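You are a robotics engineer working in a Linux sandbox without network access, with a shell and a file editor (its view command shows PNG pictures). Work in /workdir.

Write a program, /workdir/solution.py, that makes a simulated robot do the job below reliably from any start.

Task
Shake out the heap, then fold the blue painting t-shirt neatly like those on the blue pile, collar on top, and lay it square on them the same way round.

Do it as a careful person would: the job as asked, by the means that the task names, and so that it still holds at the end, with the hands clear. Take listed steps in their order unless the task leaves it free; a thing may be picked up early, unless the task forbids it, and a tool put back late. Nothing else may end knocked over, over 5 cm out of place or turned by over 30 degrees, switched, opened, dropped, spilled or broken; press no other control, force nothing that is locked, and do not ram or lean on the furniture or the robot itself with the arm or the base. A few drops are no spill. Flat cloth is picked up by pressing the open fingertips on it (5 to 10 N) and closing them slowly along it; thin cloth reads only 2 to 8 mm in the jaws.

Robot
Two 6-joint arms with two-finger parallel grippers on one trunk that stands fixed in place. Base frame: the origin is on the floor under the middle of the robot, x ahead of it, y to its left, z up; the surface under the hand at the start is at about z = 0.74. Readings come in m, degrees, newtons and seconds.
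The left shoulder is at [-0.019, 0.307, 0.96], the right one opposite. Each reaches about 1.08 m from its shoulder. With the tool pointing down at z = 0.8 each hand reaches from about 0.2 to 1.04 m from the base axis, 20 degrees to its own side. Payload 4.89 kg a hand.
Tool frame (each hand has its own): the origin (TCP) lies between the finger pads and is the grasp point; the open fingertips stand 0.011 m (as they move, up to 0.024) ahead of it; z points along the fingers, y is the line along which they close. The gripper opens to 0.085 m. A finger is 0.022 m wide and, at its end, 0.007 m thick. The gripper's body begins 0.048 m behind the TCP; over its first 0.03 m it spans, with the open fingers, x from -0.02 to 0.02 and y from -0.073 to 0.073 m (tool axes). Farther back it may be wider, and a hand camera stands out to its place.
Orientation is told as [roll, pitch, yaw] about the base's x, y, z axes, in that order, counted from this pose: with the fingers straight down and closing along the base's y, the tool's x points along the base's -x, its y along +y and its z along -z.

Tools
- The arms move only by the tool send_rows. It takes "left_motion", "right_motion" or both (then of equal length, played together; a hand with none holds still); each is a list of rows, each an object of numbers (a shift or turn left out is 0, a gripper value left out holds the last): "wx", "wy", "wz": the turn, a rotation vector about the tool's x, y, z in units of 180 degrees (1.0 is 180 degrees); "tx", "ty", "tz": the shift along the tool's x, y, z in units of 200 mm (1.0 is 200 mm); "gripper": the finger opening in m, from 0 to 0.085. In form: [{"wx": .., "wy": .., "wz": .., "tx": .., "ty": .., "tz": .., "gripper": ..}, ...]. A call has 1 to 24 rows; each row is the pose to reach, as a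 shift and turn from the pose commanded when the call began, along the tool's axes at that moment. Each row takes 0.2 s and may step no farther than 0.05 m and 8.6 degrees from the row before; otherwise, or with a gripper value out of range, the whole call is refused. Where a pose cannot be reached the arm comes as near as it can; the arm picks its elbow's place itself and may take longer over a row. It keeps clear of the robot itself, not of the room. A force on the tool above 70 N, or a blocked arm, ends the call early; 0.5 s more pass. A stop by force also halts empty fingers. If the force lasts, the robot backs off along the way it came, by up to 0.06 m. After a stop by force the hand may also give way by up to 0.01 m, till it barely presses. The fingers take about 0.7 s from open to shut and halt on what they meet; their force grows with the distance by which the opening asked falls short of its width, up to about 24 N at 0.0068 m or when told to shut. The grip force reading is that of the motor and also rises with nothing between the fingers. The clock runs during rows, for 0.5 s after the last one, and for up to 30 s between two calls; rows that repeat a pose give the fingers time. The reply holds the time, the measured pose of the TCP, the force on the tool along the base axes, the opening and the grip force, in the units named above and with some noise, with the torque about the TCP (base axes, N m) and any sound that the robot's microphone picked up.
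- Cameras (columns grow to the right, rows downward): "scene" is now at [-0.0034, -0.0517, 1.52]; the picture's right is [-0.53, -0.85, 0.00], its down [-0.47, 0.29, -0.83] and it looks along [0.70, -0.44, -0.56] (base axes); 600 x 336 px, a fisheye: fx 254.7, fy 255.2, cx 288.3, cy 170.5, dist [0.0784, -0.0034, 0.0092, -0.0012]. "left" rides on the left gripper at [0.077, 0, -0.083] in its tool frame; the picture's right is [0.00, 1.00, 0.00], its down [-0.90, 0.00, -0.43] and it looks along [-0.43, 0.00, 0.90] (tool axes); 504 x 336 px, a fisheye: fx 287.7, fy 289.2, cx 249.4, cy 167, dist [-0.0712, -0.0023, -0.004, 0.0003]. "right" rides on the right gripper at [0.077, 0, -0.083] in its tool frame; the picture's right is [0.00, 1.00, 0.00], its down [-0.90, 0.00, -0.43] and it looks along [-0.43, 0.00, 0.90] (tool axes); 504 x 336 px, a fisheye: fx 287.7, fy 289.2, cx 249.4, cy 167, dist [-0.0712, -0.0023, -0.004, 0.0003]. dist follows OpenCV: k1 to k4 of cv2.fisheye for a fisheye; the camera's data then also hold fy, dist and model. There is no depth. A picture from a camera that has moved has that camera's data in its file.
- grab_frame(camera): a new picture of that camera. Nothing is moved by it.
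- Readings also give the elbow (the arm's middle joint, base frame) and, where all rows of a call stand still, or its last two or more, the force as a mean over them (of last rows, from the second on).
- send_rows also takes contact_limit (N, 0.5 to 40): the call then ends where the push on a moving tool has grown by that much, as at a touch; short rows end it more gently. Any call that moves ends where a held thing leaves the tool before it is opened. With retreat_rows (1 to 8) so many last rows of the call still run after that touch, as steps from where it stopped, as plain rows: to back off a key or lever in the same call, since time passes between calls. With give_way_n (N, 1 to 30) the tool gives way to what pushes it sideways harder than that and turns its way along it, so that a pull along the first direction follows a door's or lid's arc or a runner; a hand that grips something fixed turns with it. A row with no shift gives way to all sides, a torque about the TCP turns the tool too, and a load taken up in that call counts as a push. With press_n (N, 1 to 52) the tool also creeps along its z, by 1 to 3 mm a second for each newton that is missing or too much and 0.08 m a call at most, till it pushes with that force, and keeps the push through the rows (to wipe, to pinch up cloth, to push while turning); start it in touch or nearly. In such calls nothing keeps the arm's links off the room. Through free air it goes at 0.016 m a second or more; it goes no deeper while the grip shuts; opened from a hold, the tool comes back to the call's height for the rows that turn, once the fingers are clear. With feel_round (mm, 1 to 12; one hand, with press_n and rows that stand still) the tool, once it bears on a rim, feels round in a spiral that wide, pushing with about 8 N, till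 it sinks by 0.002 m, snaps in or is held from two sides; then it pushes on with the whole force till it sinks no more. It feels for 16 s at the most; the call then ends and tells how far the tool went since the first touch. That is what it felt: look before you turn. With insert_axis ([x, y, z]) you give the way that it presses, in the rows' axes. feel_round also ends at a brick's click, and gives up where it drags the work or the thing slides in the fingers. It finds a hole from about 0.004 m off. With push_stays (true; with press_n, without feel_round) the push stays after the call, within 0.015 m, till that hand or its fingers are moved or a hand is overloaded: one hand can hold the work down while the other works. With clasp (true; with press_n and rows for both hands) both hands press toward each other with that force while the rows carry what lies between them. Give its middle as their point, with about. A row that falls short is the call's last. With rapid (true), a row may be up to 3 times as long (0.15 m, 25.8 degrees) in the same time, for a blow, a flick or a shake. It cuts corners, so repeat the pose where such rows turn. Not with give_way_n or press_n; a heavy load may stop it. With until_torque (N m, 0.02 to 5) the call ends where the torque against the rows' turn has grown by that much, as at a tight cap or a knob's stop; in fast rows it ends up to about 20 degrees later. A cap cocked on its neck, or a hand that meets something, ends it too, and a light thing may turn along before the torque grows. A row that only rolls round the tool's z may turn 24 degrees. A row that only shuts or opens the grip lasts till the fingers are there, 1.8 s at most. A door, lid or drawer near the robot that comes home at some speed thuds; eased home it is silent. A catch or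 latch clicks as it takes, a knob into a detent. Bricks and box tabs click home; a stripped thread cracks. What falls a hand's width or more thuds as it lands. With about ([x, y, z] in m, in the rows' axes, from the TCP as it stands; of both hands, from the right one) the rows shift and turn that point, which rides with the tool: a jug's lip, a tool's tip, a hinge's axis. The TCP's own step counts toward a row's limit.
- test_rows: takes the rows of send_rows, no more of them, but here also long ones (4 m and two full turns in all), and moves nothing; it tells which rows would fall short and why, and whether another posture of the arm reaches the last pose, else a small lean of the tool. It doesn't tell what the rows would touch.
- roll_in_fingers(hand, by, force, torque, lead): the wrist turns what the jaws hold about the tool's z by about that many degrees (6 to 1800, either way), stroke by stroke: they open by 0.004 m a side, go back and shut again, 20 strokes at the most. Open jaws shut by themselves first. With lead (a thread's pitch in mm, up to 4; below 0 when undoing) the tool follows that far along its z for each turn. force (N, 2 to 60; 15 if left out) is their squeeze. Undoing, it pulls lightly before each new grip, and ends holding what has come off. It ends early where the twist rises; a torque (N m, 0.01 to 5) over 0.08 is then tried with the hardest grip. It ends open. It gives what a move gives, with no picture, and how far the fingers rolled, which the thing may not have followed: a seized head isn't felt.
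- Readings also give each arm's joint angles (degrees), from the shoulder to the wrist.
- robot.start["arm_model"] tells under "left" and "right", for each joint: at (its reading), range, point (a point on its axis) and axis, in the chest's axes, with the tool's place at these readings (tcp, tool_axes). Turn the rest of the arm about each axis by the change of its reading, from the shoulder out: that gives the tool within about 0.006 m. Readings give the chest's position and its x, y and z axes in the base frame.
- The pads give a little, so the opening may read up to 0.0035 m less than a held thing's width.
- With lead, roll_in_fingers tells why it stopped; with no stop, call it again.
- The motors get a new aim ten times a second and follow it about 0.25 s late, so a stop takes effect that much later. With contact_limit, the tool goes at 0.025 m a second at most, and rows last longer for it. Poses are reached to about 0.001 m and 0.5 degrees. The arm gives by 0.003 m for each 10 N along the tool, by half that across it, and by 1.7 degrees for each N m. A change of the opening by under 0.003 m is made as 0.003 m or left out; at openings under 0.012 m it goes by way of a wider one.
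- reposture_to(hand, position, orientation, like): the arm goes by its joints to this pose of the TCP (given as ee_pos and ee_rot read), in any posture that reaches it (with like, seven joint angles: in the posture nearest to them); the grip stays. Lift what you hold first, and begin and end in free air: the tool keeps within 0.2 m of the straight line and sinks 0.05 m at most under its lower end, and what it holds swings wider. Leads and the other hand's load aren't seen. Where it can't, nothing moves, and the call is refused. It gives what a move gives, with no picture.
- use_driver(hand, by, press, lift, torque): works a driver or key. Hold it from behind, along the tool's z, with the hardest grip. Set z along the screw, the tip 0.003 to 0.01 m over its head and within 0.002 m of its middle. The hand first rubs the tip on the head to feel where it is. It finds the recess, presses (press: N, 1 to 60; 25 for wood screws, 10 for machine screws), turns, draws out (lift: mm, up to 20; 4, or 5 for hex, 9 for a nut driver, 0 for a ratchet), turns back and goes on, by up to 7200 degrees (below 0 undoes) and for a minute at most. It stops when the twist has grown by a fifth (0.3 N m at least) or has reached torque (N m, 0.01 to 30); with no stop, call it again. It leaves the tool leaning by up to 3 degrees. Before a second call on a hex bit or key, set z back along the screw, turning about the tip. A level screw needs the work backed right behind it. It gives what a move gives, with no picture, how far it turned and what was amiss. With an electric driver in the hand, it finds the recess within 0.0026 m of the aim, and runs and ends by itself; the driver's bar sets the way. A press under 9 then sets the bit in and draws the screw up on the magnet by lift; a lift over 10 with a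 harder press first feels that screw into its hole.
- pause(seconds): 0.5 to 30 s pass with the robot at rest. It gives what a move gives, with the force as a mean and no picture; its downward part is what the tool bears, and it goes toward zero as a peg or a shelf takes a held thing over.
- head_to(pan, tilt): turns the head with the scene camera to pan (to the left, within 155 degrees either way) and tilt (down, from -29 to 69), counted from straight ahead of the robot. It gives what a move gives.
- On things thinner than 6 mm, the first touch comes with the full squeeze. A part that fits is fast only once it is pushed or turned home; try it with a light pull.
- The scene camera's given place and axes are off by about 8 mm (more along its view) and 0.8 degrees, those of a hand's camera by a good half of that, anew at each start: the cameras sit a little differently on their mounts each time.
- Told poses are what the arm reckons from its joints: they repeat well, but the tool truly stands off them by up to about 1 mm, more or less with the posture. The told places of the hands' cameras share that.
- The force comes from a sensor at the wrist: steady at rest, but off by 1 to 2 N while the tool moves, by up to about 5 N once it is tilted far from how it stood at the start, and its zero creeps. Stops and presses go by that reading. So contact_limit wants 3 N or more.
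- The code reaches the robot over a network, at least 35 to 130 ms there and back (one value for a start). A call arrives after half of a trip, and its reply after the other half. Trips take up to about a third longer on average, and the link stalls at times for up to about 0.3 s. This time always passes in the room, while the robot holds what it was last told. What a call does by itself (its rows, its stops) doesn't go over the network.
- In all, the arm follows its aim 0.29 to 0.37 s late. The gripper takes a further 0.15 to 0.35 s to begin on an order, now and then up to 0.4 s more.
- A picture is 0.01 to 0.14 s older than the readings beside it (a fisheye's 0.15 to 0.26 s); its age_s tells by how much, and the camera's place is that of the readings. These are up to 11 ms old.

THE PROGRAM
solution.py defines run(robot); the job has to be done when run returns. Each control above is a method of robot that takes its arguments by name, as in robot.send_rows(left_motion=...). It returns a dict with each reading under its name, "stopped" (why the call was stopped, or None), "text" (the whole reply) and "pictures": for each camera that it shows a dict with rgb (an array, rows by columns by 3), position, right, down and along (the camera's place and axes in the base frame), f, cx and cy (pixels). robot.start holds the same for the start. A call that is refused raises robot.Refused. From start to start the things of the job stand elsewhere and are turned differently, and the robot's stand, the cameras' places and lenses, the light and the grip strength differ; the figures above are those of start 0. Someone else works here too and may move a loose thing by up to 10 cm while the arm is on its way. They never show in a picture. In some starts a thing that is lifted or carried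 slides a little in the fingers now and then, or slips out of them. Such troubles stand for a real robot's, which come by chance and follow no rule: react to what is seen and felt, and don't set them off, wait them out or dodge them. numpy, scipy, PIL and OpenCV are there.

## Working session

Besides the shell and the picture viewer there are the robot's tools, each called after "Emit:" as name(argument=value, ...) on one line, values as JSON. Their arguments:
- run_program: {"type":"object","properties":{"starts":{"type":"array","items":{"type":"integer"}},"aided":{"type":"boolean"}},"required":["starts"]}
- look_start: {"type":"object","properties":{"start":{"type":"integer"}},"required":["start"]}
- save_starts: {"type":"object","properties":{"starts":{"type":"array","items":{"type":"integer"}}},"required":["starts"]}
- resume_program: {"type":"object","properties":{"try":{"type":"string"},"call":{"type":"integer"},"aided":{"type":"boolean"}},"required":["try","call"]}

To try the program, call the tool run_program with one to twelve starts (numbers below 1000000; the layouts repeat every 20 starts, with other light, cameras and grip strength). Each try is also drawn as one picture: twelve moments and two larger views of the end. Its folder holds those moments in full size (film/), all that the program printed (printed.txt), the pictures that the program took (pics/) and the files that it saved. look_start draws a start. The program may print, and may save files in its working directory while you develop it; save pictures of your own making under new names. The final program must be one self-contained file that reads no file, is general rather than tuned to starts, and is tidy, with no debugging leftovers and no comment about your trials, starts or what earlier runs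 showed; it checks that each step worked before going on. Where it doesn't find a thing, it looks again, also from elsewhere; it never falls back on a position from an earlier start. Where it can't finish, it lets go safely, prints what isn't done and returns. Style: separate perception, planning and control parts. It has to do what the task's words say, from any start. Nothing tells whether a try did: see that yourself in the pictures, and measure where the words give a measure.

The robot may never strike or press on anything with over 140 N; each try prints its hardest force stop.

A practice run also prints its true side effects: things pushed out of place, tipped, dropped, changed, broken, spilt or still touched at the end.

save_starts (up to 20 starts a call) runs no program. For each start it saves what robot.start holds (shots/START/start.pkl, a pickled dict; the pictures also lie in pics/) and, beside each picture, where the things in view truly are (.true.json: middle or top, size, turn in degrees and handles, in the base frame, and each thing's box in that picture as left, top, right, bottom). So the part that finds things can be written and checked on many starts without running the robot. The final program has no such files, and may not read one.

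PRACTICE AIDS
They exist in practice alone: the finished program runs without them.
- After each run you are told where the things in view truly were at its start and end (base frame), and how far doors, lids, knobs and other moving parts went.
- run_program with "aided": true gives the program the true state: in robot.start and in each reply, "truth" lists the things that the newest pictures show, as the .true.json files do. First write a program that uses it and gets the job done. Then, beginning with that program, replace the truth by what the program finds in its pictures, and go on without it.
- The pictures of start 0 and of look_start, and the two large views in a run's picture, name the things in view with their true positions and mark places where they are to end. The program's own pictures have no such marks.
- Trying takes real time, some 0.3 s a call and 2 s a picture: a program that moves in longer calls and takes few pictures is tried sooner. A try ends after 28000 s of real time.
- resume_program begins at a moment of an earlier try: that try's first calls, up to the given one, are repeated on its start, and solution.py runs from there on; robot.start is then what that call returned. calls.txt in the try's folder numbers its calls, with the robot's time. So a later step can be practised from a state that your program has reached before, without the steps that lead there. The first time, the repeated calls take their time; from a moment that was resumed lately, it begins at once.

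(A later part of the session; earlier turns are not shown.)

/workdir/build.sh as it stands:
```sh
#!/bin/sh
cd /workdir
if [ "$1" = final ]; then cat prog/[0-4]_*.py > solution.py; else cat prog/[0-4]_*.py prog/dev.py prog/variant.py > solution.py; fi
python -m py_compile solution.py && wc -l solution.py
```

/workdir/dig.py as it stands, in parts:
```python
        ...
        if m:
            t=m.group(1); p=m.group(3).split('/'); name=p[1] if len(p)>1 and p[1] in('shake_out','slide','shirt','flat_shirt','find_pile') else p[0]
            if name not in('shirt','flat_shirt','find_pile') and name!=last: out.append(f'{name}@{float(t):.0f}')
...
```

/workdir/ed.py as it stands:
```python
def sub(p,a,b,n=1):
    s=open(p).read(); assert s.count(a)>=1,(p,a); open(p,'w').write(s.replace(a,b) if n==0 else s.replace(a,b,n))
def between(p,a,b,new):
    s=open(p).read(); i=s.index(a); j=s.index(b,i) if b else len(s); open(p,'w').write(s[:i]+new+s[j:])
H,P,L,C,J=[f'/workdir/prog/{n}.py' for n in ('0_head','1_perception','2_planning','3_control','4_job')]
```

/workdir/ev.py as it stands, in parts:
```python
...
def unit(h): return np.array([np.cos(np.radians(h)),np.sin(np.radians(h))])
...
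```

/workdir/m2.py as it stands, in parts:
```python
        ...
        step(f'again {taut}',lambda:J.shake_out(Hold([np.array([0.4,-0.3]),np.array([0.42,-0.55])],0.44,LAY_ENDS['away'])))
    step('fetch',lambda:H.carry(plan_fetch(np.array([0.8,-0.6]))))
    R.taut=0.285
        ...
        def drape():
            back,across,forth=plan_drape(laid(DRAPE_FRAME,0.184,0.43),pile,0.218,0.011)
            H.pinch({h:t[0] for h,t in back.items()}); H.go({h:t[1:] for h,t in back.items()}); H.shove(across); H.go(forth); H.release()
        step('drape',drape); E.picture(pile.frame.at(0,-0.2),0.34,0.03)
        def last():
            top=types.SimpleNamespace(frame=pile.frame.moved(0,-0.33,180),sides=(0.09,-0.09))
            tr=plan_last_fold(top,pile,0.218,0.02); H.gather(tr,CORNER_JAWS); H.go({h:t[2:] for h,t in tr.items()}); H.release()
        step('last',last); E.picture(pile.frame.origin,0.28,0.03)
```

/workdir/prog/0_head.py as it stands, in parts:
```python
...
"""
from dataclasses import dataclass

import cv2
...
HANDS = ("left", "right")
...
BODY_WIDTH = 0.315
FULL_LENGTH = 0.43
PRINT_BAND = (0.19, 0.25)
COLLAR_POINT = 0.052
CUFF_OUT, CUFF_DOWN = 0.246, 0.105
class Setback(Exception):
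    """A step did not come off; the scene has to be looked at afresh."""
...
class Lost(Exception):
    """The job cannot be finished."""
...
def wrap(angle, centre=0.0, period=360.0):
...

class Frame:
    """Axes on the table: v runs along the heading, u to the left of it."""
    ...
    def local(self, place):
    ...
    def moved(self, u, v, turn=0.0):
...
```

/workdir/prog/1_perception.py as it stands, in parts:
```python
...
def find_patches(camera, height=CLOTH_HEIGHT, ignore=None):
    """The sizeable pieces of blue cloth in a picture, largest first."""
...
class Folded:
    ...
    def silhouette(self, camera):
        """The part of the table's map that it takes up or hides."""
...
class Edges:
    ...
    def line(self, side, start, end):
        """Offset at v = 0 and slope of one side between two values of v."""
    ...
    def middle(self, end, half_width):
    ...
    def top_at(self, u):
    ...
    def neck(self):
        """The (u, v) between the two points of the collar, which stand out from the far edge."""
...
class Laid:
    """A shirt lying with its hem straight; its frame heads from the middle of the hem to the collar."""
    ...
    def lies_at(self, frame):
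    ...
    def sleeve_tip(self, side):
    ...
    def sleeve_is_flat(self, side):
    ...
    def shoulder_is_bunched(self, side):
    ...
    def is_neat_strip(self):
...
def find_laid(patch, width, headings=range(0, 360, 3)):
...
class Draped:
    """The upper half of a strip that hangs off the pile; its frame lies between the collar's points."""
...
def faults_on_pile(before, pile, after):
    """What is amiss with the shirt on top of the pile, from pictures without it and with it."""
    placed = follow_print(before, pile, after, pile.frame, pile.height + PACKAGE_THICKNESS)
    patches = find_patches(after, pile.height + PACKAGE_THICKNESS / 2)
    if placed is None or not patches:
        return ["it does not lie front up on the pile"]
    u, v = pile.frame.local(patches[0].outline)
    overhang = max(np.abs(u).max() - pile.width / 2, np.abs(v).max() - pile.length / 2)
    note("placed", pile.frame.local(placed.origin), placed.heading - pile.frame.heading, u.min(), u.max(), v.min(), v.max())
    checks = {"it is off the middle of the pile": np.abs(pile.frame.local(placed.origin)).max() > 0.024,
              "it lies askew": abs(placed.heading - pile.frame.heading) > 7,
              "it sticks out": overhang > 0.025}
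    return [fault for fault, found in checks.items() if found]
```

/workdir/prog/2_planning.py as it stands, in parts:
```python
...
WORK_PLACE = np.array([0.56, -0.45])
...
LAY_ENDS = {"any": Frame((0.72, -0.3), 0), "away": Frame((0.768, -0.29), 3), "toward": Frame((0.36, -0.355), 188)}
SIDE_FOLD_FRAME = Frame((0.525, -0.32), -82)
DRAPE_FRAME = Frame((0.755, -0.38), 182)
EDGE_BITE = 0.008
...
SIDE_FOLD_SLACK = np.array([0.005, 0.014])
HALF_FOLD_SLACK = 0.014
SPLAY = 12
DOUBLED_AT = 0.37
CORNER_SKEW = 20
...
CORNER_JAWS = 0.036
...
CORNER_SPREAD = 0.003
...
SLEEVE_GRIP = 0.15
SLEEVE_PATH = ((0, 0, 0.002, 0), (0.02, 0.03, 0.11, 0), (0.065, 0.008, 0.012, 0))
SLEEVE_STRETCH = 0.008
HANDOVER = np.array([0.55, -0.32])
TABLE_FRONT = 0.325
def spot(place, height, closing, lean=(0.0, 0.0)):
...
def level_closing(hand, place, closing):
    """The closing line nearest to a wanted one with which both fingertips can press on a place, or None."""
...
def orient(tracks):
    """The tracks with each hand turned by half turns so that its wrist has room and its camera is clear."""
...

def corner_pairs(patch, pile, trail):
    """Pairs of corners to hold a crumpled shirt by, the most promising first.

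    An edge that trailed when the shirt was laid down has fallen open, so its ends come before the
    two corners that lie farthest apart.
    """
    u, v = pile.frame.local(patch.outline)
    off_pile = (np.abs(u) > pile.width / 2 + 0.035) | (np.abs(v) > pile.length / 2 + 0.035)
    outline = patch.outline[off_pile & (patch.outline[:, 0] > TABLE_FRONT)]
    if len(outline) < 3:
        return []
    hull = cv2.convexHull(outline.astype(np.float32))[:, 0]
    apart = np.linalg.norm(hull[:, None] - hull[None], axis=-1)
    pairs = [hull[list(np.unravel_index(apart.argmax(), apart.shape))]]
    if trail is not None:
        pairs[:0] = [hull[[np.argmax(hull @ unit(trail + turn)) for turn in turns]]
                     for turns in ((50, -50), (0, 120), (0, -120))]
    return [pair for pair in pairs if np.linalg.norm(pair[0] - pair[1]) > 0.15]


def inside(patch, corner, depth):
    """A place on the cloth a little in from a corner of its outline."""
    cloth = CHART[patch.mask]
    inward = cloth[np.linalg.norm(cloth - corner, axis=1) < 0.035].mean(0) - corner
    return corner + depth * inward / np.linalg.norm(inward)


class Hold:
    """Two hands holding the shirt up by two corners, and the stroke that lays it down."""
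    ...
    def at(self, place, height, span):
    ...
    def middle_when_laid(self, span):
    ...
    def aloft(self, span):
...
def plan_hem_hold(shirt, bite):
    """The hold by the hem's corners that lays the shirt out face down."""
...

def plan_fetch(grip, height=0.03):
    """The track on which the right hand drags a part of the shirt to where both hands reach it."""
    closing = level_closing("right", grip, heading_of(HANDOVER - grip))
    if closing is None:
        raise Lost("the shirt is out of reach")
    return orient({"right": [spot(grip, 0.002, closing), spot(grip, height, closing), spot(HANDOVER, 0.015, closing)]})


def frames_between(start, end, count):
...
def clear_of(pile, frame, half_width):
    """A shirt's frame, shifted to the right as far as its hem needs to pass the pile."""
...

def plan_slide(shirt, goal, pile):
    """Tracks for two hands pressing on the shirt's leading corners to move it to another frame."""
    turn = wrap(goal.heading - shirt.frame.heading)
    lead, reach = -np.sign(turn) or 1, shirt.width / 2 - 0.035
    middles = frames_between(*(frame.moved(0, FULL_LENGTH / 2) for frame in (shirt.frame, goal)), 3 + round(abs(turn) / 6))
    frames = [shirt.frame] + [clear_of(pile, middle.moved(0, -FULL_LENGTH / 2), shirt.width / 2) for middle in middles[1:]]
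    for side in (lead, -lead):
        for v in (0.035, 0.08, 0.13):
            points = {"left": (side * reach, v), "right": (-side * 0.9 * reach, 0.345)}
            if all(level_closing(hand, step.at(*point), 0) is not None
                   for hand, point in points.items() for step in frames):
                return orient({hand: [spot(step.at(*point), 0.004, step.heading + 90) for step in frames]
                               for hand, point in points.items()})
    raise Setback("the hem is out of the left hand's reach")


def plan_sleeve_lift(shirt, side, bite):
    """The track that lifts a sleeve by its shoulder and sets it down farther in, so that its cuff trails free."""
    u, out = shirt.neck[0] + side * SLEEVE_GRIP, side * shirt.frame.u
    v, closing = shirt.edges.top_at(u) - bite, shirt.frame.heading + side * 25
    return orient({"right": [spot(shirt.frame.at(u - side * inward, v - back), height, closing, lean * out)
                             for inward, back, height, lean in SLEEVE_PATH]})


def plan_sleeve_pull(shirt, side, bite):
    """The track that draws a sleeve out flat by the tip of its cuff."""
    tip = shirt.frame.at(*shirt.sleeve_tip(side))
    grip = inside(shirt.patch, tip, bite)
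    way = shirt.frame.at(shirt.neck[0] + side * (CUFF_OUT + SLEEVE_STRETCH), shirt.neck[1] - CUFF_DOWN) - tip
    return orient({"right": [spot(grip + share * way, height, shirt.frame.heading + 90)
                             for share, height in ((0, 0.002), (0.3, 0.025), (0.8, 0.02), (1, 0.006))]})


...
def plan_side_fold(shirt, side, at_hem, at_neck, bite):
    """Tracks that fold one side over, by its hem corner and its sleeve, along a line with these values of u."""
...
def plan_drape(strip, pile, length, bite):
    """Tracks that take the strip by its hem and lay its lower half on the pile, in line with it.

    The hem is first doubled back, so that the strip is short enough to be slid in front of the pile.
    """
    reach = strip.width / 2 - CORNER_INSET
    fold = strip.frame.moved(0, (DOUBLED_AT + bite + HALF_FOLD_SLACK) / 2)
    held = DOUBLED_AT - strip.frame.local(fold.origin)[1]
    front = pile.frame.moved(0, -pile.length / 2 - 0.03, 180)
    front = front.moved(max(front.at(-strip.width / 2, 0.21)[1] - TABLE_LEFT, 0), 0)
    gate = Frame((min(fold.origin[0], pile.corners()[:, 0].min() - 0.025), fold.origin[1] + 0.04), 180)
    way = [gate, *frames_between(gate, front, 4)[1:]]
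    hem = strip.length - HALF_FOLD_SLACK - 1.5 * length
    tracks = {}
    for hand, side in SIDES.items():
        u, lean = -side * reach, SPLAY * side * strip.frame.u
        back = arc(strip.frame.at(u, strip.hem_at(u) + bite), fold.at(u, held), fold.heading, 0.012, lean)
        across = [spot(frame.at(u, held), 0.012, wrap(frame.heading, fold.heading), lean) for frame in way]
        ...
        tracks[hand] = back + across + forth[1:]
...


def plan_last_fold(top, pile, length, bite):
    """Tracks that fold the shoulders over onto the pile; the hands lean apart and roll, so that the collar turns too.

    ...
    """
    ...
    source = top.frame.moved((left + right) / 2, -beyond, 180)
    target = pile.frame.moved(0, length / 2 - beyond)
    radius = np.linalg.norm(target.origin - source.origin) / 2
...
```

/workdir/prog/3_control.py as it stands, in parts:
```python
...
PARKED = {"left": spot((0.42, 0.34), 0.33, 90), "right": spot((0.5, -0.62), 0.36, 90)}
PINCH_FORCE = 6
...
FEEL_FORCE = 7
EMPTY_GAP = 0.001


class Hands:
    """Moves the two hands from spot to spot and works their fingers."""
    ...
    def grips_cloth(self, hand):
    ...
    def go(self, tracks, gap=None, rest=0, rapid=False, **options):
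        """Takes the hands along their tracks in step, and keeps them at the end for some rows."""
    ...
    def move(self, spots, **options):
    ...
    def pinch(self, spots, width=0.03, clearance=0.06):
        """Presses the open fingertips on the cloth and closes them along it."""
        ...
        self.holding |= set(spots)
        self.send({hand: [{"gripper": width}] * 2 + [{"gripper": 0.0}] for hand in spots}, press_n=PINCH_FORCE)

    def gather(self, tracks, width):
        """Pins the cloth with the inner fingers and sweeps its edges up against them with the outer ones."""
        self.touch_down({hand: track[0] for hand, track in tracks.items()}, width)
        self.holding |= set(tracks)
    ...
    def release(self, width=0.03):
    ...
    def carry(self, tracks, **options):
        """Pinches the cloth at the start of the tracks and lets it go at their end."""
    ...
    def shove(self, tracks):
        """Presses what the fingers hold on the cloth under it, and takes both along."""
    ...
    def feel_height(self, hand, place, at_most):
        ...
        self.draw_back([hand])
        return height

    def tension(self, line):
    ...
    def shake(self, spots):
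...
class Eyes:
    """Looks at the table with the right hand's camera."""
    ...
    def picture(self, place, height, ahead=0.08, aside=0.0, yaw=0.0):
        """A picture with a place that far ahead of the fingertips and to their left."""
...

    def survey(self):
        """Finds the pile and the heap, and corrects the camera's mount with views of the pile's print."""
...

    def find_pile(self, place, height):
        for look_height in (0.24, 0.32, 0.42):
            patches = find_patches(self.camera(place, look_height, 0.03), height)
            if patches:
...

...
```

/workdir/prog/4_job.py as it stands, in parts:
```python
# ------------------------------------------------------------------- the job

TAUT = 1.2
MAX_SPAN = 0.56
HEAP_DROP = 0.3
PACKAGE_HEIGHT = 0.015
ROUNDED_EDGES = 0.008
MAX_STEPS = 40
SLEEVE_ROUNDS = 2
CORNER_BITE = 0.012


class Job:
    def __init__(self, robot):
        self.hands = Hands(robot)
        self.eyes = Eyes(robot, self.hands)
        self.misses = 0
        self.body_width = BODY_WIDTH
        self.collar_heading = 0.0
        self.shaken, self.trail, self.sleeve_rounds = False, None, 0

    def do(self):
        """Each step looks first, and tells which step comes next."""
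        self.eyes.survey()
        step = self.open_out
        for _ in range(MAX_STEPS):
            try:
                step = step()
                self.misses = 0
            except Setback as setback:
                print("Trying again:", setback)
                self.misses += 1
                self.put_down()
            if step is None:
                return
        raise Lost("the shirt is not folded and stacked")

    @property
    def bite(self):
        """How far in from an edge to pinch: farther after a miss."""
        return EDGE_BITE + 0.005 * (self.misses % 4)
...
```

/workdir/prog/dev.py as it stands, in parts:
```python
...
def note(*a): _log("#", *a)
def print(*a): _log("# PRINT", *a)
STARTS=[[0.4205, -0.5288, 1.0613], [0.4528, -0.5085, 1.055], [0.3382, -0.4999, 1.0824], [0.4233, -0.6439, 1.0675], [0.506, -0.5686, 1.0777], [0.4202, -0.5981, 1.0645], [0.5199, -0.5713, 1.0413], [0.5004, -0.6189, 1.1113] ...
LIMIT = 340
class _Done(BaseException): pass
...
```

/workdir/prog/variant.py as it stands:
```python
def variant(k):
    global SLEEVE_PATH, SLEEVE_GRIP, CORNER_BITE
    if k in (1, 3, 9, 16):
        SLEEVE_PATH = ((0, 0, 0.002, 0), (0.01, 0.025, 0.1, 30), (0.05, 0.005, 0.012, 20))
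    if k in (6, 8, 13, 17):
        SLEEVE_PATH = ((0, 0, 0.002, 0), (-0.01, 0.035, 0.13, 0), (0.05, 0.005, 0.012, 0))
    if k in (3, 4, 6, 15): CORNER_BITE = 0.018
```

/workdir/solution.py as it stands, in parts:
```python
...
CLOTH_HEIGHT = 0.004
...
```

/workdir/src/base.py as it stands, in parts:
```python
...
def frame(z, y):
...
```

```bash
cd /workdir && python - <<'E'
from ed import *
sub(P,"patches = find_patches(after, pile.height + PACKAGE_THICKNESS / 2)","patches = find_patches(after, pile.height + 0.7 * PACKAGE_THICKNESS)")
sub(P,"overhang > 0.025","overhang > 0.028")
# ---- planning
between(L,"def corner_pairs","def inside",'''def corners_of(patch, pile):
    """The corners of a crumpled shirt's outline that lie on the table and clear of the pile."""
    u, v = pile.frame.local(patch.outline)
    off_pile = (np.abs(u) > pile.width / 2 + 0.035) | (np.abs(v) > pile.length / 2 + 0.035)
    outline = patch.outline[off_pile & (patch.outline[:, 0] > TABLE_FRONT)]
    if len(outline) < 3:
        raise Lost("no part of the shirt lies free on the table")
    return cv2.convexHull(outline.astype(np.float32))[:, 0].astype(float)


def foremost(corners, heading):
    return corners[np.argmax(corners @ unit(heading))]


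def farthest_pair(corners):
    apart = np.linalg.norm(corners[:, None] - corners[None], axis=-1)
    return corners[list(np.unravel_index(apart.argmax(), apart.shape))]


def trailing_pair(corners, trail):
    """Two corners of a shirt laid down by two others, chosen so that it opens further: what trailed has fallen open."""
    ends = [foremost(corners, trail + turn) for turn in (50, -50)]
    if TRAIL_EDGE and abs(np.linalg.norm(ends[0] - ends[1]) - BODY_WIDTH) < 0.05:
        return ends
    lowest = foremost(corners, trail)
    return [lowest, corners[np.linalg.norm(corners - lowest, axis=1).argmax()]]


''')
sub(L,"def plan_fetch(",'''def plan_dangle(grip, height):
    """Tracks on which the right hand lifts the shirt by one point, and then lays it down in a line."""
    closing = level_closing("right", grip, 90)
    if closing is None:
        raise Lost("the shirt is out of reach")
    stops = ((grip, height), (grip, height + 0.2), (DANGLE_PLACE, LONGEST + 0.04),
             (DANGLE_END.at(0, -LONGEST), LONGEST), (DANGLE_END.origin, 0.02))
    track = orient({"right": [spot(*stop, closing) for stop in stops]})["right"]
    return {"right": track[:3]}, {"right": track[3:]}


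def plan_fetch(''')
sub(L,"def plan_fetch(grip, height=0.03):","def plan_fetch(grip):")
sub(L,"spot(grip, height, closing), spot(HANDOVER","spot(grip, 0.03, closing), spot(HANDOVER")
sub(L,"SIDE_FOLD_FRAME = ",'''DANGLE_PLACE = np.array([0.5, -0.52])
DANGLE_END = Frame((0.5, -0.33), 90)
TRAIL_EDGE = True
SIDE_FOLD_FRAME = ''')
sub(H,"FULL_LENGTH = 0.43\n","FULL_LENGTH = 0.43\nLONGEST = 0.52\n")
between(L,"def plan_slide","def plan_sleeve_lift",'''def leading_side(frames, v):
    """The side toward which a shirt's cross section at v moves as it passes through these frames."""
    return 1 if sum((second.at(0, v) - first.at(0, v)) @ first.u for first, second in zip(frames, frames[1:])) > 0 else -1


def plan_slide(shirt, goal, pile):
    """Tracks for two hands pressing on the shirt's leading corners to move it to another frame."""
    count = 3 + round(abs(wrap(goal.heading - shirt.frame.heading)) / 6)
    middles = frames_between(*(frame.moved(0, FULL_LENGTH / 2) for frame in (shirt.frame, goal)), count)
    frames = [shirt.frame] + [clear_of(pile, middle.moved(0, -FULL_LENGTH / 2), shirt.width / 2) for middle in middles[1:]]
    reach = shirt.width / 2 - 0.035
    hem_u, shoulder_u = reach * leading_side(frames, 0.035), 0.9 * reach * leading_side(frames, 0.345)
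    for u in (hem_u, -hem_u):
        for v in (0.035, 0.08, 0.13):
            points = {"left": (u, v), "right": (shoulder_u, 0.345)}
            if all(level_closing(hand, step.at(*point), 0) is not None
                   for hand, point in points.items() for step in frames):
                return orient({hand: [spot(step.at(*point), 0.004, step.heading + 90) for step in frames]
                               for hand, point in points.items()})
    return None


''')
sub(L,"SLEEVE_PATH = ((0, 0, 0.002, 0), (0.02, 0.03, 0.11, 0), (0.065, 0.008, 0.012, 0))\n","")
between(L,"def plan_sleeve_lift","def plan_sleeve_pull",'''def plan_sleeve_lift(shirt, side, bite):
    """The track that lifts a sleeve by its shoulder and sets it down farther in, so that its cuff trails free."""
    u = shirt.neck[0] + side * SLEEVE_GRIP
    v, closing = shirt.edges.top_at(u) - bite, shirt.frame.heading + side * 25
    return orient({"right": [spot(shirt.frame.at(u - side * inward, v - back), height, closing)
                             for inward, back, height in ((0, 0, 0.002), (0.02, 0.03, 0.11), (0.065, 0.008, 0.012))]})


''')
sub(L,"hem = strip.length - HALF_FOLD_SLACK - 1.5 * length","hem = strip.length - HALF_FOLD_SLACK - 1.5 * length + ROLL_BACK")
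sub(L,"target = pile.frame.moved(0, length / 2 - beyond)","target = pile.frame.moved(0, length / 2 - beyond + ROLL_BACK)")
sub(L,"HALF_FOLD_SLACK = 0.014\n","HALF_FOLD_SLACK = 0.014\nROLL_BACK = 0.005\n")

# ---- control
sub(C,"EMPTY_GAP = 0.001\n","PILE_GIVE = 0.004\nEMPTY_GAP = 0.0006\nFIRM_GAP = 0.0014\nCLEAR_OF_SHELF = 0.7\n")
sub(C,'''press_n=PINCH_FORCE)

    def gather''','''press_n=PINCH_FORCE)
        if any(self.reading[f"{hand}_finger_gap"] < FIRM_GAP for hand in spots):
            raise Setback("the fingers have too little of the cloth")

    def gather''')
sub(C,"        return height\n","        return height + PILE_GIVE\n")
sub(C,"    def survey(self):",'''    def over_pile(self, place, height):
        return self.camera(place, height, max(0.03, place[0] - CLEAR_OF_SHELF))

    def survey(self):''')
sub(C,"find_patches(self.camera(place, look_height, 0.03), height)","find_patches(self.over_pile(place, look_height), height)")

open(J,'w').write('''# ------------------------------------------------------------------- the job

TAUT = 1.2
MAX_SPAN = 0.56
HEAP_DROP = 0.3
UNFOLDED_SPAN = 0.42
ROUNDED_EDGES = np.array([0.008, 0.014])
CORNER_BITE = 0.014
DRAPE_BITE = 0.003
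MAX_SHAKES = 4
MAX_SLEEVE_ROUNDS = 3
MAX_MISSES = 8
LAST_RESTART = 900
TIME_LIMIT = 1400


class Job:
    """Each step looks first, checks what the step before has done, and tells which step comes next."""

    def __init__(self, robot):
        self.hands = Hands(robot)
        self.eyes = Eyes(robot, self.hands)
        self.misses = self.shakes = self.sleeve_rounds = 0
        self.state = "heaped"
        self.loose_end = None
        self.collar_heading = 0.0
        self.body_width = BODY_WIDTH

    def do(self):
        step = self.survey
        while step is not None:
            if self.hands.reading["time_s"] > TIME_LIMIT or self.misses > MAX_MISSES:
                raise Lost("the shirt is not folded and stacked")
            try:
                step = step()
                self.misses = 0
            except Setback as setback:
                print("Trying again:", setback)
                self.misses += 1
                self.put_down()

    @property
    def bite(self):
        """How far in from an edge to pinch: farther after a miss."""
        return EDGE_BITE + 0.005 * (self.misses % 4)

    @property
    def size(self):
        return [self.eyes.pile.width, self.eyes.pile.length] + ROUNDED_EDGES

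    def survey(self):
        self.eyes.survey()
        return self.open_out

    def open_out(self):
        """Shakes the shirt out by two corners, then by its hem, till it lies open and face down."""
        patch = self.eyes.shirt()
        shirt = find_laid(patch, BODY_WIDTH)
        note("open", self.state, shirt and (shirt.width, shirt.length, shirt.face_up, shirt.lies_open))
        if self.state == "shaken" and shirt is not None and shirt.lies_open and not shirt.face_up:
            if self.slide(shirt, SIDE_FOLD_FRAME):
                return self.fold_near_side
        try:
            if shirt is not None and self.shakes <= MAX_SHAKES:
                self.shake_out(plan_hem_hold(shirt, self.bite + 0.008))
            else:
                self.untangle(patch)
        except OutOfReach as corner:
            self.hands.carry(plan_fetch(corner.place))
        return self.open_out

    def untangle(self, patch):
        """Shakes a crumpled shirt by two corners, or by one where two would hold its folds shut."""
        corners = corners_of(patch, self.eyes.pile)
        pair = farthest_pair(corners)
        note("span of shirt", np.linalg.norm(pair[0] - pair[1]))
        tangled = self.state == "folded" or self.shakes >= MAX_SHAKES or np.linalg.norm(pair[0] - pair[1]) < UNFOLDED_SPAN
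        if tangled and self.state != "heaped":
            end = pair[0] if self.loose_end is None else foremost(corners, self.loose_end)
            self.dangle(inside(patch, end, self.bite + 0.006), 0.002)
            return
        if self.state == "shaken" and self.loose_end is not None:
            pair = trailing_pair(corners, self.loose_end)
        grips = [inside(patch, corner, self.bite + 0.01) for corner in pair]
        if self.state == "heaped":
            self.shake_out(Hold(grips, HEAP_DROP, LAY_ENDS["any"]))
        else:
            self.shake_out(Hold(grips, FULL_LENGTH + 0.01, LAY_ENDS["away"]))

    def dangle(self, grip, height):
        """Lifts the shirt by one point, shakes its folds out and lays it down in a line."""
        hands = self.hands
        lift, stroke = plan_dangle(grip, height)
        hands.pinch({"right": lift["right"][0]}, clearance=0.1)
        hands.go(lift, rest=2)
        hands.shake({"right": lift["right"][-1]})
        hands.go(stroke)
        hands.release()
        self.state, self.loose_end, self.shakes = "dangled", DANGLE_END.heading + 180, 0
        self.eyes.shirt_place = DANGLE_END.at(0, -0.24)

    def shake_out(self, hold):
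        """Lifts the shirt with both hands, draws it taut, shakes it and lays it out on the table."""
        hands, span = self.hands, max(hold.span - 0.04, 0.2)
        hands.pinch(hold.pinch, clearance=0.13)
        hands.go(hold.lift(span), rest=4)
        hands.move(hold.aloft(span), rest=3)
        slack, tension = hands.tension(hold.line), 0.0
        while span < MAX_SPAN and tension < TAUT:
            span += 0.025
            hands.move(hold.aloft(span), rest=3)
            tension = hands.tension(hold.line) - slack
            note("span", span, tension)
        span -= np.clip(0.008 * (tension - TAUT), 0, 0.02)
        hands.shake(hold.aloft(span))
        hands.go(hold.stroke(span))
        hands.release()
        self.state, self.loose_end = "shaken", hold.end.heading + 180
        self.shakes, self.sleeve_rounds = self.shakes + 1, 0
        self.eyes.shirt_place = hold.middle_when_laid(span)

    def slide(self, shirt, goal):
        tracks = plan_slide(shirt, goal, self.eyes.pile)
        if tracks is not None:
            self.hands.slide(tracks)
            self.eyes.shirt_place = goal.at(0, FULL_LENGTH / 2)
            self.collar_heading = self.loose_end = goal.heading
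        return tracks is not None

    def flat_shirt(self, width):
        """The shirt, if it lies face down at full length and is about that wide."""
        shirt = find_laid(self.eyes.shirt(), width, self.collar_heading + np.arange(-81, 82, 3))
        note("laid", shirt and (1, shirt.frame.origin, shirt.frame.heading, shirt.width, shirt.length))
        if shirt is None or shirt.face_up or shirt.length < FULL_LENGTH - 0.06:
            return None
        return shirt

    def start_over(self, reason):
        print("Starting over:", reason)
        self.state, self.shakes = "folded", 0
        return self.open_out

    def spread_sleeves(self, shirt, sides):
        """Frees the cuffs of rolled sleeves and draws them out flat."""
        self.sleeve_rounds += 1
        rolled = [side for side in sides if not shirt.shoulder_is_bunched(side)]
        for side in rolled:
            self.hands.carry(plan_sleeve_lift(shirt, side, self.bite + 0.003), clearance=0.08)
        if rolled:
            shirt = Laid(self.eyes.shirt(), shirt.frame)
        for side in sides:
            self.hands.carry(plan_sleeve_pull(shirt, side, self.bite + 0.006), clearance=0.08)

    def fold_near_side(self):
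        shirt = self.flat_shirt(BODY_WIDTH)
        if shirt is None:
            return self.fold_far_side if self.state == "folded" else self.open_out
        if not shirt.lies_at(SIDE_FOLD_FRAME):
            return self.open_out
        note("sleeves", [(shirt.sleeve_tip(side) - shirt.neck, shirt.sleeve_is_flat(side)) for side in (-1, 1)], shirt.neck)
        rumpled = [side for side in (-1, 1) if not shirt.sleeve_is_flat(side)]
        if rumpled and self.sleeve_rounds < MAX_SLEEVE_ROUNDS:
            self.spread_sleeves(shirt, rumpled)
            return self.fold_near_side
        if rumpled or abs(shirt.neck[0]) > 0.022:
            return self.start_over("the shoulders do not lie flat")
        self.state, self.body_width = "folded", shirt.width
        half = self.size[0] / 2
        self.hands.carry(plan_side_fold(shirt, -1, -half, shirt.neck[0] - half, self.bite))
        return self.fold_far_side

    def fold_far_side(self):
        """Makes the strip as wide as the pile, and keeps the collar in its middle as far as that allows."""
        width = self.size[0]
        shirt = self.flat_shirt((self.body_width + width) / 2)
        if shirt is None:
            return self.drape
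        crease = shirt.crease(-1)
        note("crease", crease, shirt.neck)
        if crease is None or abs(shirt.neck[0] - crease[1] - width / 2) > 0.026:
            return self.start_over("the first side is not folded straight")
        at_neck = np.clip(2 * shirt.neck[0] - crease[1], crease[1] + width - 0.008, crease[1] + width + 0.008)
        self.hands.carry(plan_side_fold(shirt, 1, crease[0] + width, at_neck, self.bite))
        return self.drape

    def drape(self):
        """Turns the strip to where both hands reach all of it, and lays its lower half on the pile."""
        hands, eyes = self.hands, self.eyes
        strip = self.flat_shirt(self.size[0])
        if strip is None or not strip.is_neat_strip():
            return self.start_over("the sides are not folded straight")
        if not strip.lies_at(DRAPE_FRAME):
            if not self.slide(strip, DRAPE_FRAME):
                return self.start_over("the hem is out of reach")
            eyes.find_pile(eyes.pile.frame.origin, eyes.pile.height)
            note("pile", eyes.pile.frame.origin, eyes.pile.frame.heading, eyes.pile.width, eyes.pile.length, eyes.pile.height)
            return self.drape
        back, across, forth = plan_drape(strip, eyes.pile, self.size[1], self.bite + DRAPE_BITE)
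        hands.pinch({hand: track[0] for hand, track in back.items()})
        hands.go({hand: track[1:] for hand, track in back.items()})
        eyes.shirt_place = eyes.pile.frame.at(0, -0.2)
        hands.shove(across)
        hands.go(forth)
        hands.release()
        self.loose_end = eyes.pile.frame.heading + 180
        return self.fold_onto_pile

    def fold_onto_pile(self):
        hands, eyes = self.hands, self.eyes
        top = Draped(eyes.shirt(0.34, 0.03, 0.008), eyes.pile)
        note("draped", eyes.pile.frame.local(top.frame.origin), wrap(top.frame.heading - eyes.pile.frame.heading - 180), top.sides)
        if not top.in_line:
            return self.start_over("the strip does not lie in line with the pile")
        tracks = plan_last_fold(top, eyes.pile, self.size[1], self.bite + CORNER_BITE)
        hands.gather(tracks, CORNER_JAWS)
        try:
            hands.go({hand: track[2:] for hand, track in tracks.items()})
        except Setback:
            self.put_down()
        hands.release()
        return self.inspect

    def inspect(self):
        """Ends the job if the shirt lies neatly on the pile, and takes it off again if not."""
        eyes, pile = self.eyes, self.eyes.pile
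        camera = eyes.over_pile(pile.frame.origin, 0.28)
        faults = ", ".join(faults_on_pile(eyes.pile_seen_by, pile, camera)) or FORCED
        if not faults:
            return None
        if self.hands.reading["time_s"] > LAST_RESTART:
            raise Lost(f"the shirt is folded, but {faults}")
        if find_patches(camera, CLOTH_HEIGHT, pile.silhouette(camera)):
            return self.start_over(faults)
        print("Starting over:", faults)
        self.dangle(pile.frame.at(0, 0.065 - 0.02 * self.misses), pile.height + PACKAGE_THICKNESS / 2)
        return self.open_out

    def put_down(self):
        """Lets go of the shirt; if it is held high, it is first laid in the middle of the table."""
        hands = self.hands
        spots = {hand: hands.spot(hand) for hand in HANDS if hand in hands.holding and hands.grips_cloth(hand)}
        hands.holding = set()
        with suppress(Setback):
            if any(at[2] > 0.22 for at in spots.values()):
                hands.move({hand: spots.get(hand, PARKED[hand]) for hand in HANDS}, rapid=True)
                shift = PUT_DOWN_END.origin - next(iter(spots.values()))[:2]
                hands.go({hand: [spot(at[:2] + shift - short * PUT_DOWN_END.v, height, at[3] + 90)
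                                 for short, height in ((0.16, max(at[2], 0.4)), (0.0, 0.04))] for hand, at in spots.items()})
                self.state, self.loose_end, self.eyes.shirt_place = "folded", PUT_DOWN_END.heading + 180, WORK_PLACE
        with suppress(Setback):
            hands.holding = set(HANDS)
            hands.release()


def run(robot):
    job = Job(robot)
    try:
        job.do()
    except (Lost, robot.Refused) as trouble:
        job.put_down()
        print("Not done:", trouble)

''')
sub(H,"from dataclasses import dataclass\n","from contextlib import suppress\nfrom dataclasses import dataclass\n")
sub(L,"TRAIL_EDGE = True\n","PUT_DOWN_END = Frame((0.62, -0.37), 0)\nTRAIL_EDGE = True\n")
open('/workdir/prog/variant.py','w').write('''FORCED = "forced"
def variant(k):
    global CORNER_SPREAD, DRAPE_BITE, TRAIL_EDGE, UNFOLDED_SPAN
    if k % 2: CORNER_SPREAD = 0.009
    if k % 4 in (0, 1): DRAPE_BITE = 0.009
    if k % 3 == 0: TRAIL_EDGE = False
    near = Job.fold_near_side; dangle = Job.dangle; done = []
    def fold_near_side(self):
        if done: raise _Done()
        return near(self)
    def dangle2(self, grip, height):
        if height > 0.02: done.append(1)
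        return dangle(self, grip, height)
    Job.fold_near_side = fold_near_side; Job.dangle = dangle2
''')
sub('/workdir/prog/dev.py','LIMIT = 340','LIMIT = 520')
sub('/workdir/dig.py',"('shake_out','slide','shirt','flat_shirt','find_pile') else p[0]","('shake_out','slide','shirt','flat_shirt','find_pile') else 'dangle' if 'dangle' in p else 'hold' if 'untangle' in p else p[0]")
E
./build.sh && cat mock.py
```

```text
1381 solution.py
import sys, pickle, numpy as np, os
from scipy.spatial.transform import Rotation as Rot
import kin
class Refused(Exception): pass
def segdist(a,b,c,d):
    t=np.linspace(0,1,12)[:,None]; A=a+(b-a)*t; B=c+(d-c)*t
    return np.linalg.norm(A[:,None]-B[None],axis=2).min()
def caps(h,q):
    p,R,pts,ax=kin.fk(h,q); s=ax[1]*np.sign(ax[1]@(pts[1]-pts[0]))
    sh=pts[0]+s*0.138; el=pts[2]; elo=el+s*0.131
    w2=pts[4]; w3=w2+ax[4]*(ax[4]@(pts[5]-w2))
    return {'upper':(sh,elo,0.06),'elbow':(el-s*0.04,elo+s*0.04,0.06),'fore':(el,pts[3],0.045),'w1':(pts[3],w2,0.05),'w2':(w2-(w3-w2)*0.35,w3,0.042),'w3':(w3-R[:,2]*0.04,p-R[:,2]*0.13,0.047),
            'grip':(p-R[:,2]*0.07+R[:,1]*0.045,p-R[:,2]*0.07-R[:,1]*0.045,0.028),'cam':(p-R[:,2]*0.09,p-R[:,2]*0.09+R[:,0]*0.08,0.022)}
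class Mock:
    Refused=Refused
    def __init__(s,k,truth=None):
        s.start=pickle.load(open(f'/workdir/shots/{k}/start.pkl','rb')); s.truth=truth; s.t=0; s.n=0
        s.q={h:np.array(s.start[h+'_joint angles'])[kin.IDX] for h in ('left','right')}; s.g={'left':.085,'right':.085}
        if truth: s.start['truth']=truth(s)
    def rep(s):
        r=dict(s.start); r['time_s']=s.t; r['pictures']={}; r.pop('arm_model')
        for h in s.q:
            p,R,_,_=kin.fk(h,s.q[h]); r[h+'_ee_pos']=[round(float(v),4) for v in p]; r[h+'_ee_rot']=[round(float(v),2) for v in Rot.from_matrix(R@kin.DOWN.T).as_euler('xyz',degrees=True)]
            r[h+'_joint angles']=[round(float(v),1) for v in np.insert(s.q[h],2,0)]; r[h+'_finger_gap']=max(s.g[h],0.003)
        if s.truth: r['truth']=s.truth(s)
        return r
    def send_rows(s,left_motion=None,right_motion=None,rapid=False,**kw):
        s.n+=1; M={h:m for h,m in (('left',left_motion),('right',right_motion)) if m}; P={h:kin.fk(h,s.q[h])[:2] for h in M}; msg={}
        n=len(next(iter(M.values()))); assert all(len(m)==n for m in M.values()) and n<=24
        prev={h:(np.zeros(3),np.eye(3)) for h in M}
        for i in range(n):
            for h,m in M.items():
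                r=m[i]; t=np.array([r.get(k,0) for k in ('tx','ty','tz')])*0.2; W=Rot.from_rotvec(np.array([r.get(k,0) for k in ('wx','wy','wz')])*np.pi).as_matrix()
                f=3 if rapid else 1
                if np.linalg.norm(t-prev[h][0])>0.05*f+1e-6 or np.degrees(Rot.from_matrix(prev[h][1].T@W).magnitude())>8.6*f: raise Refused(f'step too long {h} row {i}')
                prev[h]=(t,W); p,R=P[h]
                s.q[h],e=kin.ik(h,p+R@t,R@W,s.q[h]); s.g[h]=r.get('gripper',s.g[h])
                if e>0.001: msg[h+' short']=(i,round(e,3),s.q[h].round())
                if min(abs(s.q[h][4]),180-abs(s.q[h][4]))<20: msg[h+' wrist singular']=(i,s.q[h].round())
            C={h:caps(h,s.q[h]) for h in s.q}
            for a,A in C['left'].items():
                for b,B in C['right'].items():
                    d=segdist(A[0],A[1],B[0],B[1])-A[2]-B[2]
                    if d<0.025 and d<msg.get('close',(9,))[0]: msg['close']=(round(d,3),a,b,i)
            for h in C:
                for a,A in C[h].items():
                    for e in A[:2]:
                        if e[0]>0.28 and e[2]-A[2]<0.75: msg[h+' low']=(a,i,round(e[2]-A[2],3))
                        if e[0]+A[2]>0.84 and e[2]+A[2]>1.33 or e[0]+A[2]>1.04: msg[h+' shelf/wall']=(a,i,e.round(2))
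        if msg: print('\ncall',s.n,'t',round(s.t,1),{h:kin.fk(h,s.q[h])[0].round(2) for h in M},msg)
        s.t+=n*0.2+0.6
        return s.rep()
    def grab_frame(s,camera): return {'pictures':{camera:s.start['pictures'][camera]},'text':'','stopped':None}
    def head_to(s,**k): return s.rep()
    def pause(s,seconds): s.t+=seconds; return s.rep()
def load():
    src=open('/workdir/solution.py').read(); os.makedirs('/tmp/mock',exist_ok=True); os.chdir('/tmp/mock')
    if os.path.exists('log.txt'): os.remove('log.txt')
    G={'__name__':'sol'}; exec(compile(src,'solution.py','exec'),G); return G
```

```bash
cd /workdir && python - <<'E'
from ed import *
between(J,"        try:\n            hands.go({hand: track[2:]","    def put_down",'''        self.state = "stacked"
        try:
            hands.go({hand: track[2:] for hand, track in tracks.items()})
            hands.release()
        except Setback:
            self.put_down()
        return self.inspect if self.state == "stacked" else self.open_out

    def inspect(self):
        eyes, pile = self.eyes, self.eyes.pile
        faults = ", ".join(faults_on_pile(eyes.pile_seen_by, pile, eyes.over_pile(pile.frame.origin, 0.28))) or FORCED
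        if not faults:
            return None
        if self.hands.reading["time_s"] > LAST_RESTART:
            raise Lost(f"the shirt is folded, but {faults}")
        self.start_over(faults)
        return self.take_off

    def take_off(self):
        """Lifts the shirt off the pile again, unless enough of it lies on the table to take it by."""
        pile = self.eyes.pile
        camera = self.eyes.over_pile(pile.frame.origin, 0.34)
        if self.misses < 3 and not find_patches(camera, CLOTH_HEIGHT, pile.silhouette(camera)):
            self.dangle(pile.frame.at(0, 0.065 - 0.04 * self.misses), pile.height + PACKAGE_THICKNESS / 2)
        return self.open_out

''')
sub('m2.py',"    step('fetch',",'''    for g in ((0.36,-0.4),(0.58,-0.76),(0.5,-0.84),(0.38,0.05),(0.8,-0.3)):
        E.picture((0.59,-0.38),0.46,0.11); step(f'dangle {g}',lambda:J.dangle(np.array(g),0.002))
    for taut in (0.46,0.52):
        R.taut=taut; E.picture((0.5,-0.57),0.46,0.11)
        step(f'diag {taut}',lambda:J.shake_out(Hold([np.array([0.5,-0.34]),np.array([0.5,-0.8])],0.44,LAY_ENDS['away'])))
    for g in (((0.75,-0.3),(0.47,-0.67)),((0.48,-0.43),(0.77,-0.78)),((0.55,-0.37),(0.47,-0.66)),((0.36,-0.3),(0.36,-0.6))):
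        R.taut=0.45; E.picture((0.59,-0.5),0.46,0.11)
        try: step(f'trail {g}',lambda:J.shake_out(Hold(list(np.array(g)),0.44,LAY_ENDS['away'])))
        except OutOfReach as e: print('OOR',e.place)
    for hs in (('left',),('right',),HANDS):
        h=Hold([np.array([0.5,-0.34]),np.array([0.5,-0.8])],0.44,LAY_ENDS['away']); H.pinch(h.pinch); H.go(h.lift(0.45)); H.holding=set(hs); step(f'put {hs}',J.put_down)
    step('fetch',''')
sub('m2.py',"H.release()\n        step('last',last); E.picture(pile.frame.origin,0.28,0.03)","H.release()\n        step('last',last); E.picture(pile.frame.origin,0.28,max(0.03,pile.frame.origin[0]-0.7)); step('off',lambda:J.dangle(pile.frame.at(0,0.065),0.054))")
sub('m2.py',"0.218,0.011","0.221,0.017"); sub('m2.py',"0.218,0.02","0.221,0.022")
E
./build.sh && time python m2.py 2>&1 | cut -c1-330
```

```text
1385 solution.py
   shake 0.39 28.6   shake 0.43 31.4   shake 0.48 34.2   again 0.25 22.2   again 0.45 33.4   again 0.55 39.0   dangle (0.36, -0.4) 19.6   dangle (0.58, -0.76) 19.8   dangle (0.5, -0.84) 20.4   dangle (0.38, 0.05) 21.8   dangle (0.8, -0.3) 20.4   diag 0.46 22.4   diag 0.52 26.6   trail ((0.75, -0.3), (0.47, -0.67)) 22.6
call 208 t 395.0 {'left': array([ 0.48, -0.43,  0.9 ]), 'right': array([ 0.77, -0.78,  0.9 ])} {'close': (np.float64(0.011), 'w3', 'elbow', 6)}

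call 211 t 399.6 {'left': array([ 0.54, -0.29,  1.26]), 'right': array([ 0.57, -0.71,  1.25])} {'close': (np.float64(0.016), 'w3', 'elbow', 3)}
   trail ((0.48, -0.43), (0.77, -0.78)) 22.6   trail ((0.55, -0.37), (0.47, -0.66)) 30.8   trail ((0.36, -0.3), (0.36, -0.6)) 30.8   put ('left',) 7.2   put ('right',) 8.6   put ('left', 'right') 6.4
call 282 t 532.8 {'right': array([ 0.55, -0.32,  0.78])} {'close': (np.float64(-0.062), 'grip', 'w3', 9)}

call 283 t 535.6 {'right': array([ 0.55, -0.32,  0.78])} {'close': (np.float64(-0.051), 'grip', 'w3', 0)}

call 284 t 536.4 {'right': array([ 0.55, -0.32,  0.83])} {'close': (np.float64(-0.048), 'grip', 'w3', 0)}
   fetch 9.0
call 285 t 537.4 {'left': array([0.42, 0.34, 1.09]), 'right': array([ 0.53, -0.51,  1.22])} {'close': (np.float64(-0.021), 'cam', 'w3', 0)}

call 294 t 555.6 {'left': array([ 0.36, -0.36,  0.78]), 'right': array([ 0.4 , -0.64,  0.78])} {'right shelf/wall': ('grip', 7, array([ 0.82, -0.56,  1.31]))}
   hem False 23.0
call 298 t 565.2 {'left': array([ 0.39, -0.37,  0.83]), 'right': array([ 0.73, -0.56,  0.83])} {'close': (np.float64(0.024), 'w1', 'upper', 6)}
   slide 9.0
call 311 t 592.4 {'left': array([ 0.36, -0.35,  0.78]), 'right': array([ 0.4 , -0.64,  0.78])} {'right shelf/wall': ('grip', 7, array([ 0.82, -0.56,  1.31]))}
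   hem again 23.0   hem True 22.6   slide 11.2   hem again 22.8   sleeve 7.4   sleeve 7.2   pull 7.2   pull 6.8   side1 10.0   side2 10.0   slide 10.40 [ 0.705 -0.018] -7.0
   drape 19.0
call 403 t 760.0 {'left': array([0.43, 0.09, 0.76]), 'right': array([ 0.42, -0.05,  0.76])} {'close': (np.float64(0.011), 'grip', 'grip', 11)}
   last 14.8   off 21.21 [ 0.811 -0.124] 2.0
   drape 18.4
call 432 t 820.4 {'left': array([ 0.53, -0.06,  0.76]), 'right': array([ 0.53, -0.2 ,  0.76])} {'close': (np.float64(0.011), 'grip', 'grip', 11)}
   last 14.8   off 21.63 [ 0.727 -0.118] 10.0
   drape 17.8
call 461 t 880.8 {'left': array([ 0.44, -0.1 ,  0.76]), 'right': array([ 0.46, -0.24,  0.76])} {'close': (np.float64(0.011), 'grip', 'grip', 11)}
   last 15.0   off 21.24 [ 0.663 -0.058] -15.0
   drape 19.0
call 490 t 942.0 {'left': array([0.41, 0.08, 0.76]), 'right': array([ 0.37, -0.05,  0.76])} {'close': (np.float64(0.011), 'grip', 'grip', 11)}
   last 15.0   off 20.26 [ 0.794 -0.119] 3.0
   drape 17.8
call 518 t 1000.8 {'left': array([ 0.51, -0.06,  0.76]), 'right': array([ 0.52, -0.2 ,  0.76])} {'close': (np.float64(0.011), 'grip', 'grip', 11)}
   last 14.8   off 21.68 [ 0.773 -0.039] 20.0
   drape 18.2
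call 547 t 1061.4 {'left': array([ 0.48, -0.07,  0.76]), 'right': array([ 0.53, -0.2 ,  0.76])} {'close': (np.float64(0.011), 'grip', 'grip', 11)}
   last 14.6   off 21.69 [ 0.659 -0.066] 11.0
   drape 17.8
call 576 t 1122.2 {'left': array([ 0.37, -0.05,  0.76]), 'right': array([ 0.4 , -0.19,  0.76])} {'close': (np.float64(0.011), 'grip', 'grip', 11)}
   last 15.0   off 21.010 [ 0.681 -0.061] -19.0
   drape 19.0
call 605 t 1183.2 {'left': array([0.44, 0.1 , 0.76]), 'right': array([ 0.39, -0.04,  0.76])} {'close': (np.float64(0.011), 'grip', 'grip', 11)}
   last 15.0   off 20.211 [ 0.662 -0.036] -5.0
   drape 18.4
call 633 t 1242.4 {'left': array([0.39, 0.06, 0.76]), 'right': array([ 0.38, -0.08,  0.76])} {'close': (np.float64(0.011), 'grip', 'grip', 11)}
   last 14.8   off 21.013 [ 0.655 -0.052] -7.0
   drape 18.4
call 662 t 1302.4 {'left': array([0.38, 0.05, 0.76]), 'right': array([ 0.37, -0.09,  0.76])} {'close': (np.float64(0.011), 'grip', 'grip', 11)}
   last 14.8   off 20.014 [ 0.673 -0.077] 2.0
   drape 18.4
call 690 t 1361.4 {'left': array([ 0.39, -0.02,  0.76]), 'right': array([ 0.39, -0.16,  0.76])} {'close': (np.float64(0.011), 'grip', 'grip', 11)}
   last 14.8   off 20.215 [ 0.656 -0.06 ] 16.0
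   drape 17.8
call 718 t 1420.0 {'left': array([ 0.37, -0.07,  0.76]), 'right': array([ 0.41, -0.21,  0.76])} {'close': (np.float64(0.011), 'grip', 'grip', 11)}
   last 14.6   off 20.216 [ 0.781 -0.004] -1.0
   drape 19.0
call 746 t 1480.2 {'left': array([0.5 , 0.07, 0.76]), 'right': array([ 0.5 , -0.07,  0.76])} {'close': (np.float64(0.011), 'grip', 'grip', 11)}
   last 14.8   off 22.017 [ 0.679 -0.044] -21.0
   drape 19.0
call 775 t 1542.2 {'left': array([0.44, 0.12, 0.76]), 'right': array([ 0.39, -0.01,  0.76])} {'close': (np.float64(0.011), 'grip', 'grip', 11)}
   last 15.0   off 20.218 [ 0.695 -0.127] 11.0
   drape 17.8
call 803 t 1600.8 {'left': array([ 0.41, -0.11,  0.76]), 'right': array([ 0.43, -0.25,  0.76])} {'close': (np.float64(0.011), 'grip', 'grip', 11)}
   last 14.8   off 21.019 [ 0.769 -0.134] 14.0
   drape 17.8
call 832 t 1660.8 {'left': array([ 0.48, -0.13,  0.76]), 'right': array([ 0.51, -0.27,  0.76])} {'close': (np.float64(0.011), 'grip', 'grip', 11)}
   last 14.6   off 21.2
real	0m23.098s
user	0m22.706s
sys	0m0.142s
```

```bash
cd /workdir && python - <<'E'
from ed import *
sub(J,"if shirt is not None and self.shakes <= MAX_SHAKES:","if shirt is not None and self.shakes <= MAX_SHAKES and self.misses < PATIENCE:")
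sub(J,"if tangled and self.state != \"heaped\":","if tangled and self.state != \"heaped\" or self.misses >= PATIENCE:")
sub(J,"MAX_MISSES = 8\n","PATIENCE = 4\n")
sub(J,"self.misses > MAX_MISSES","self.misses > 2 * PATIENCE")
sub(J,'''                self.put_down()

    @property
    def bite''','''                self.put_down()
                if self.misses == PATIENCE and self.eyes.pile is not None:
                    step = self.start_over("that step does not come off")

    @property
    def bite''')
sub(J,"self.misses % 4","self.misses % PATIENCE")
E
./build.sh
```

```text
1387 solution.py
```

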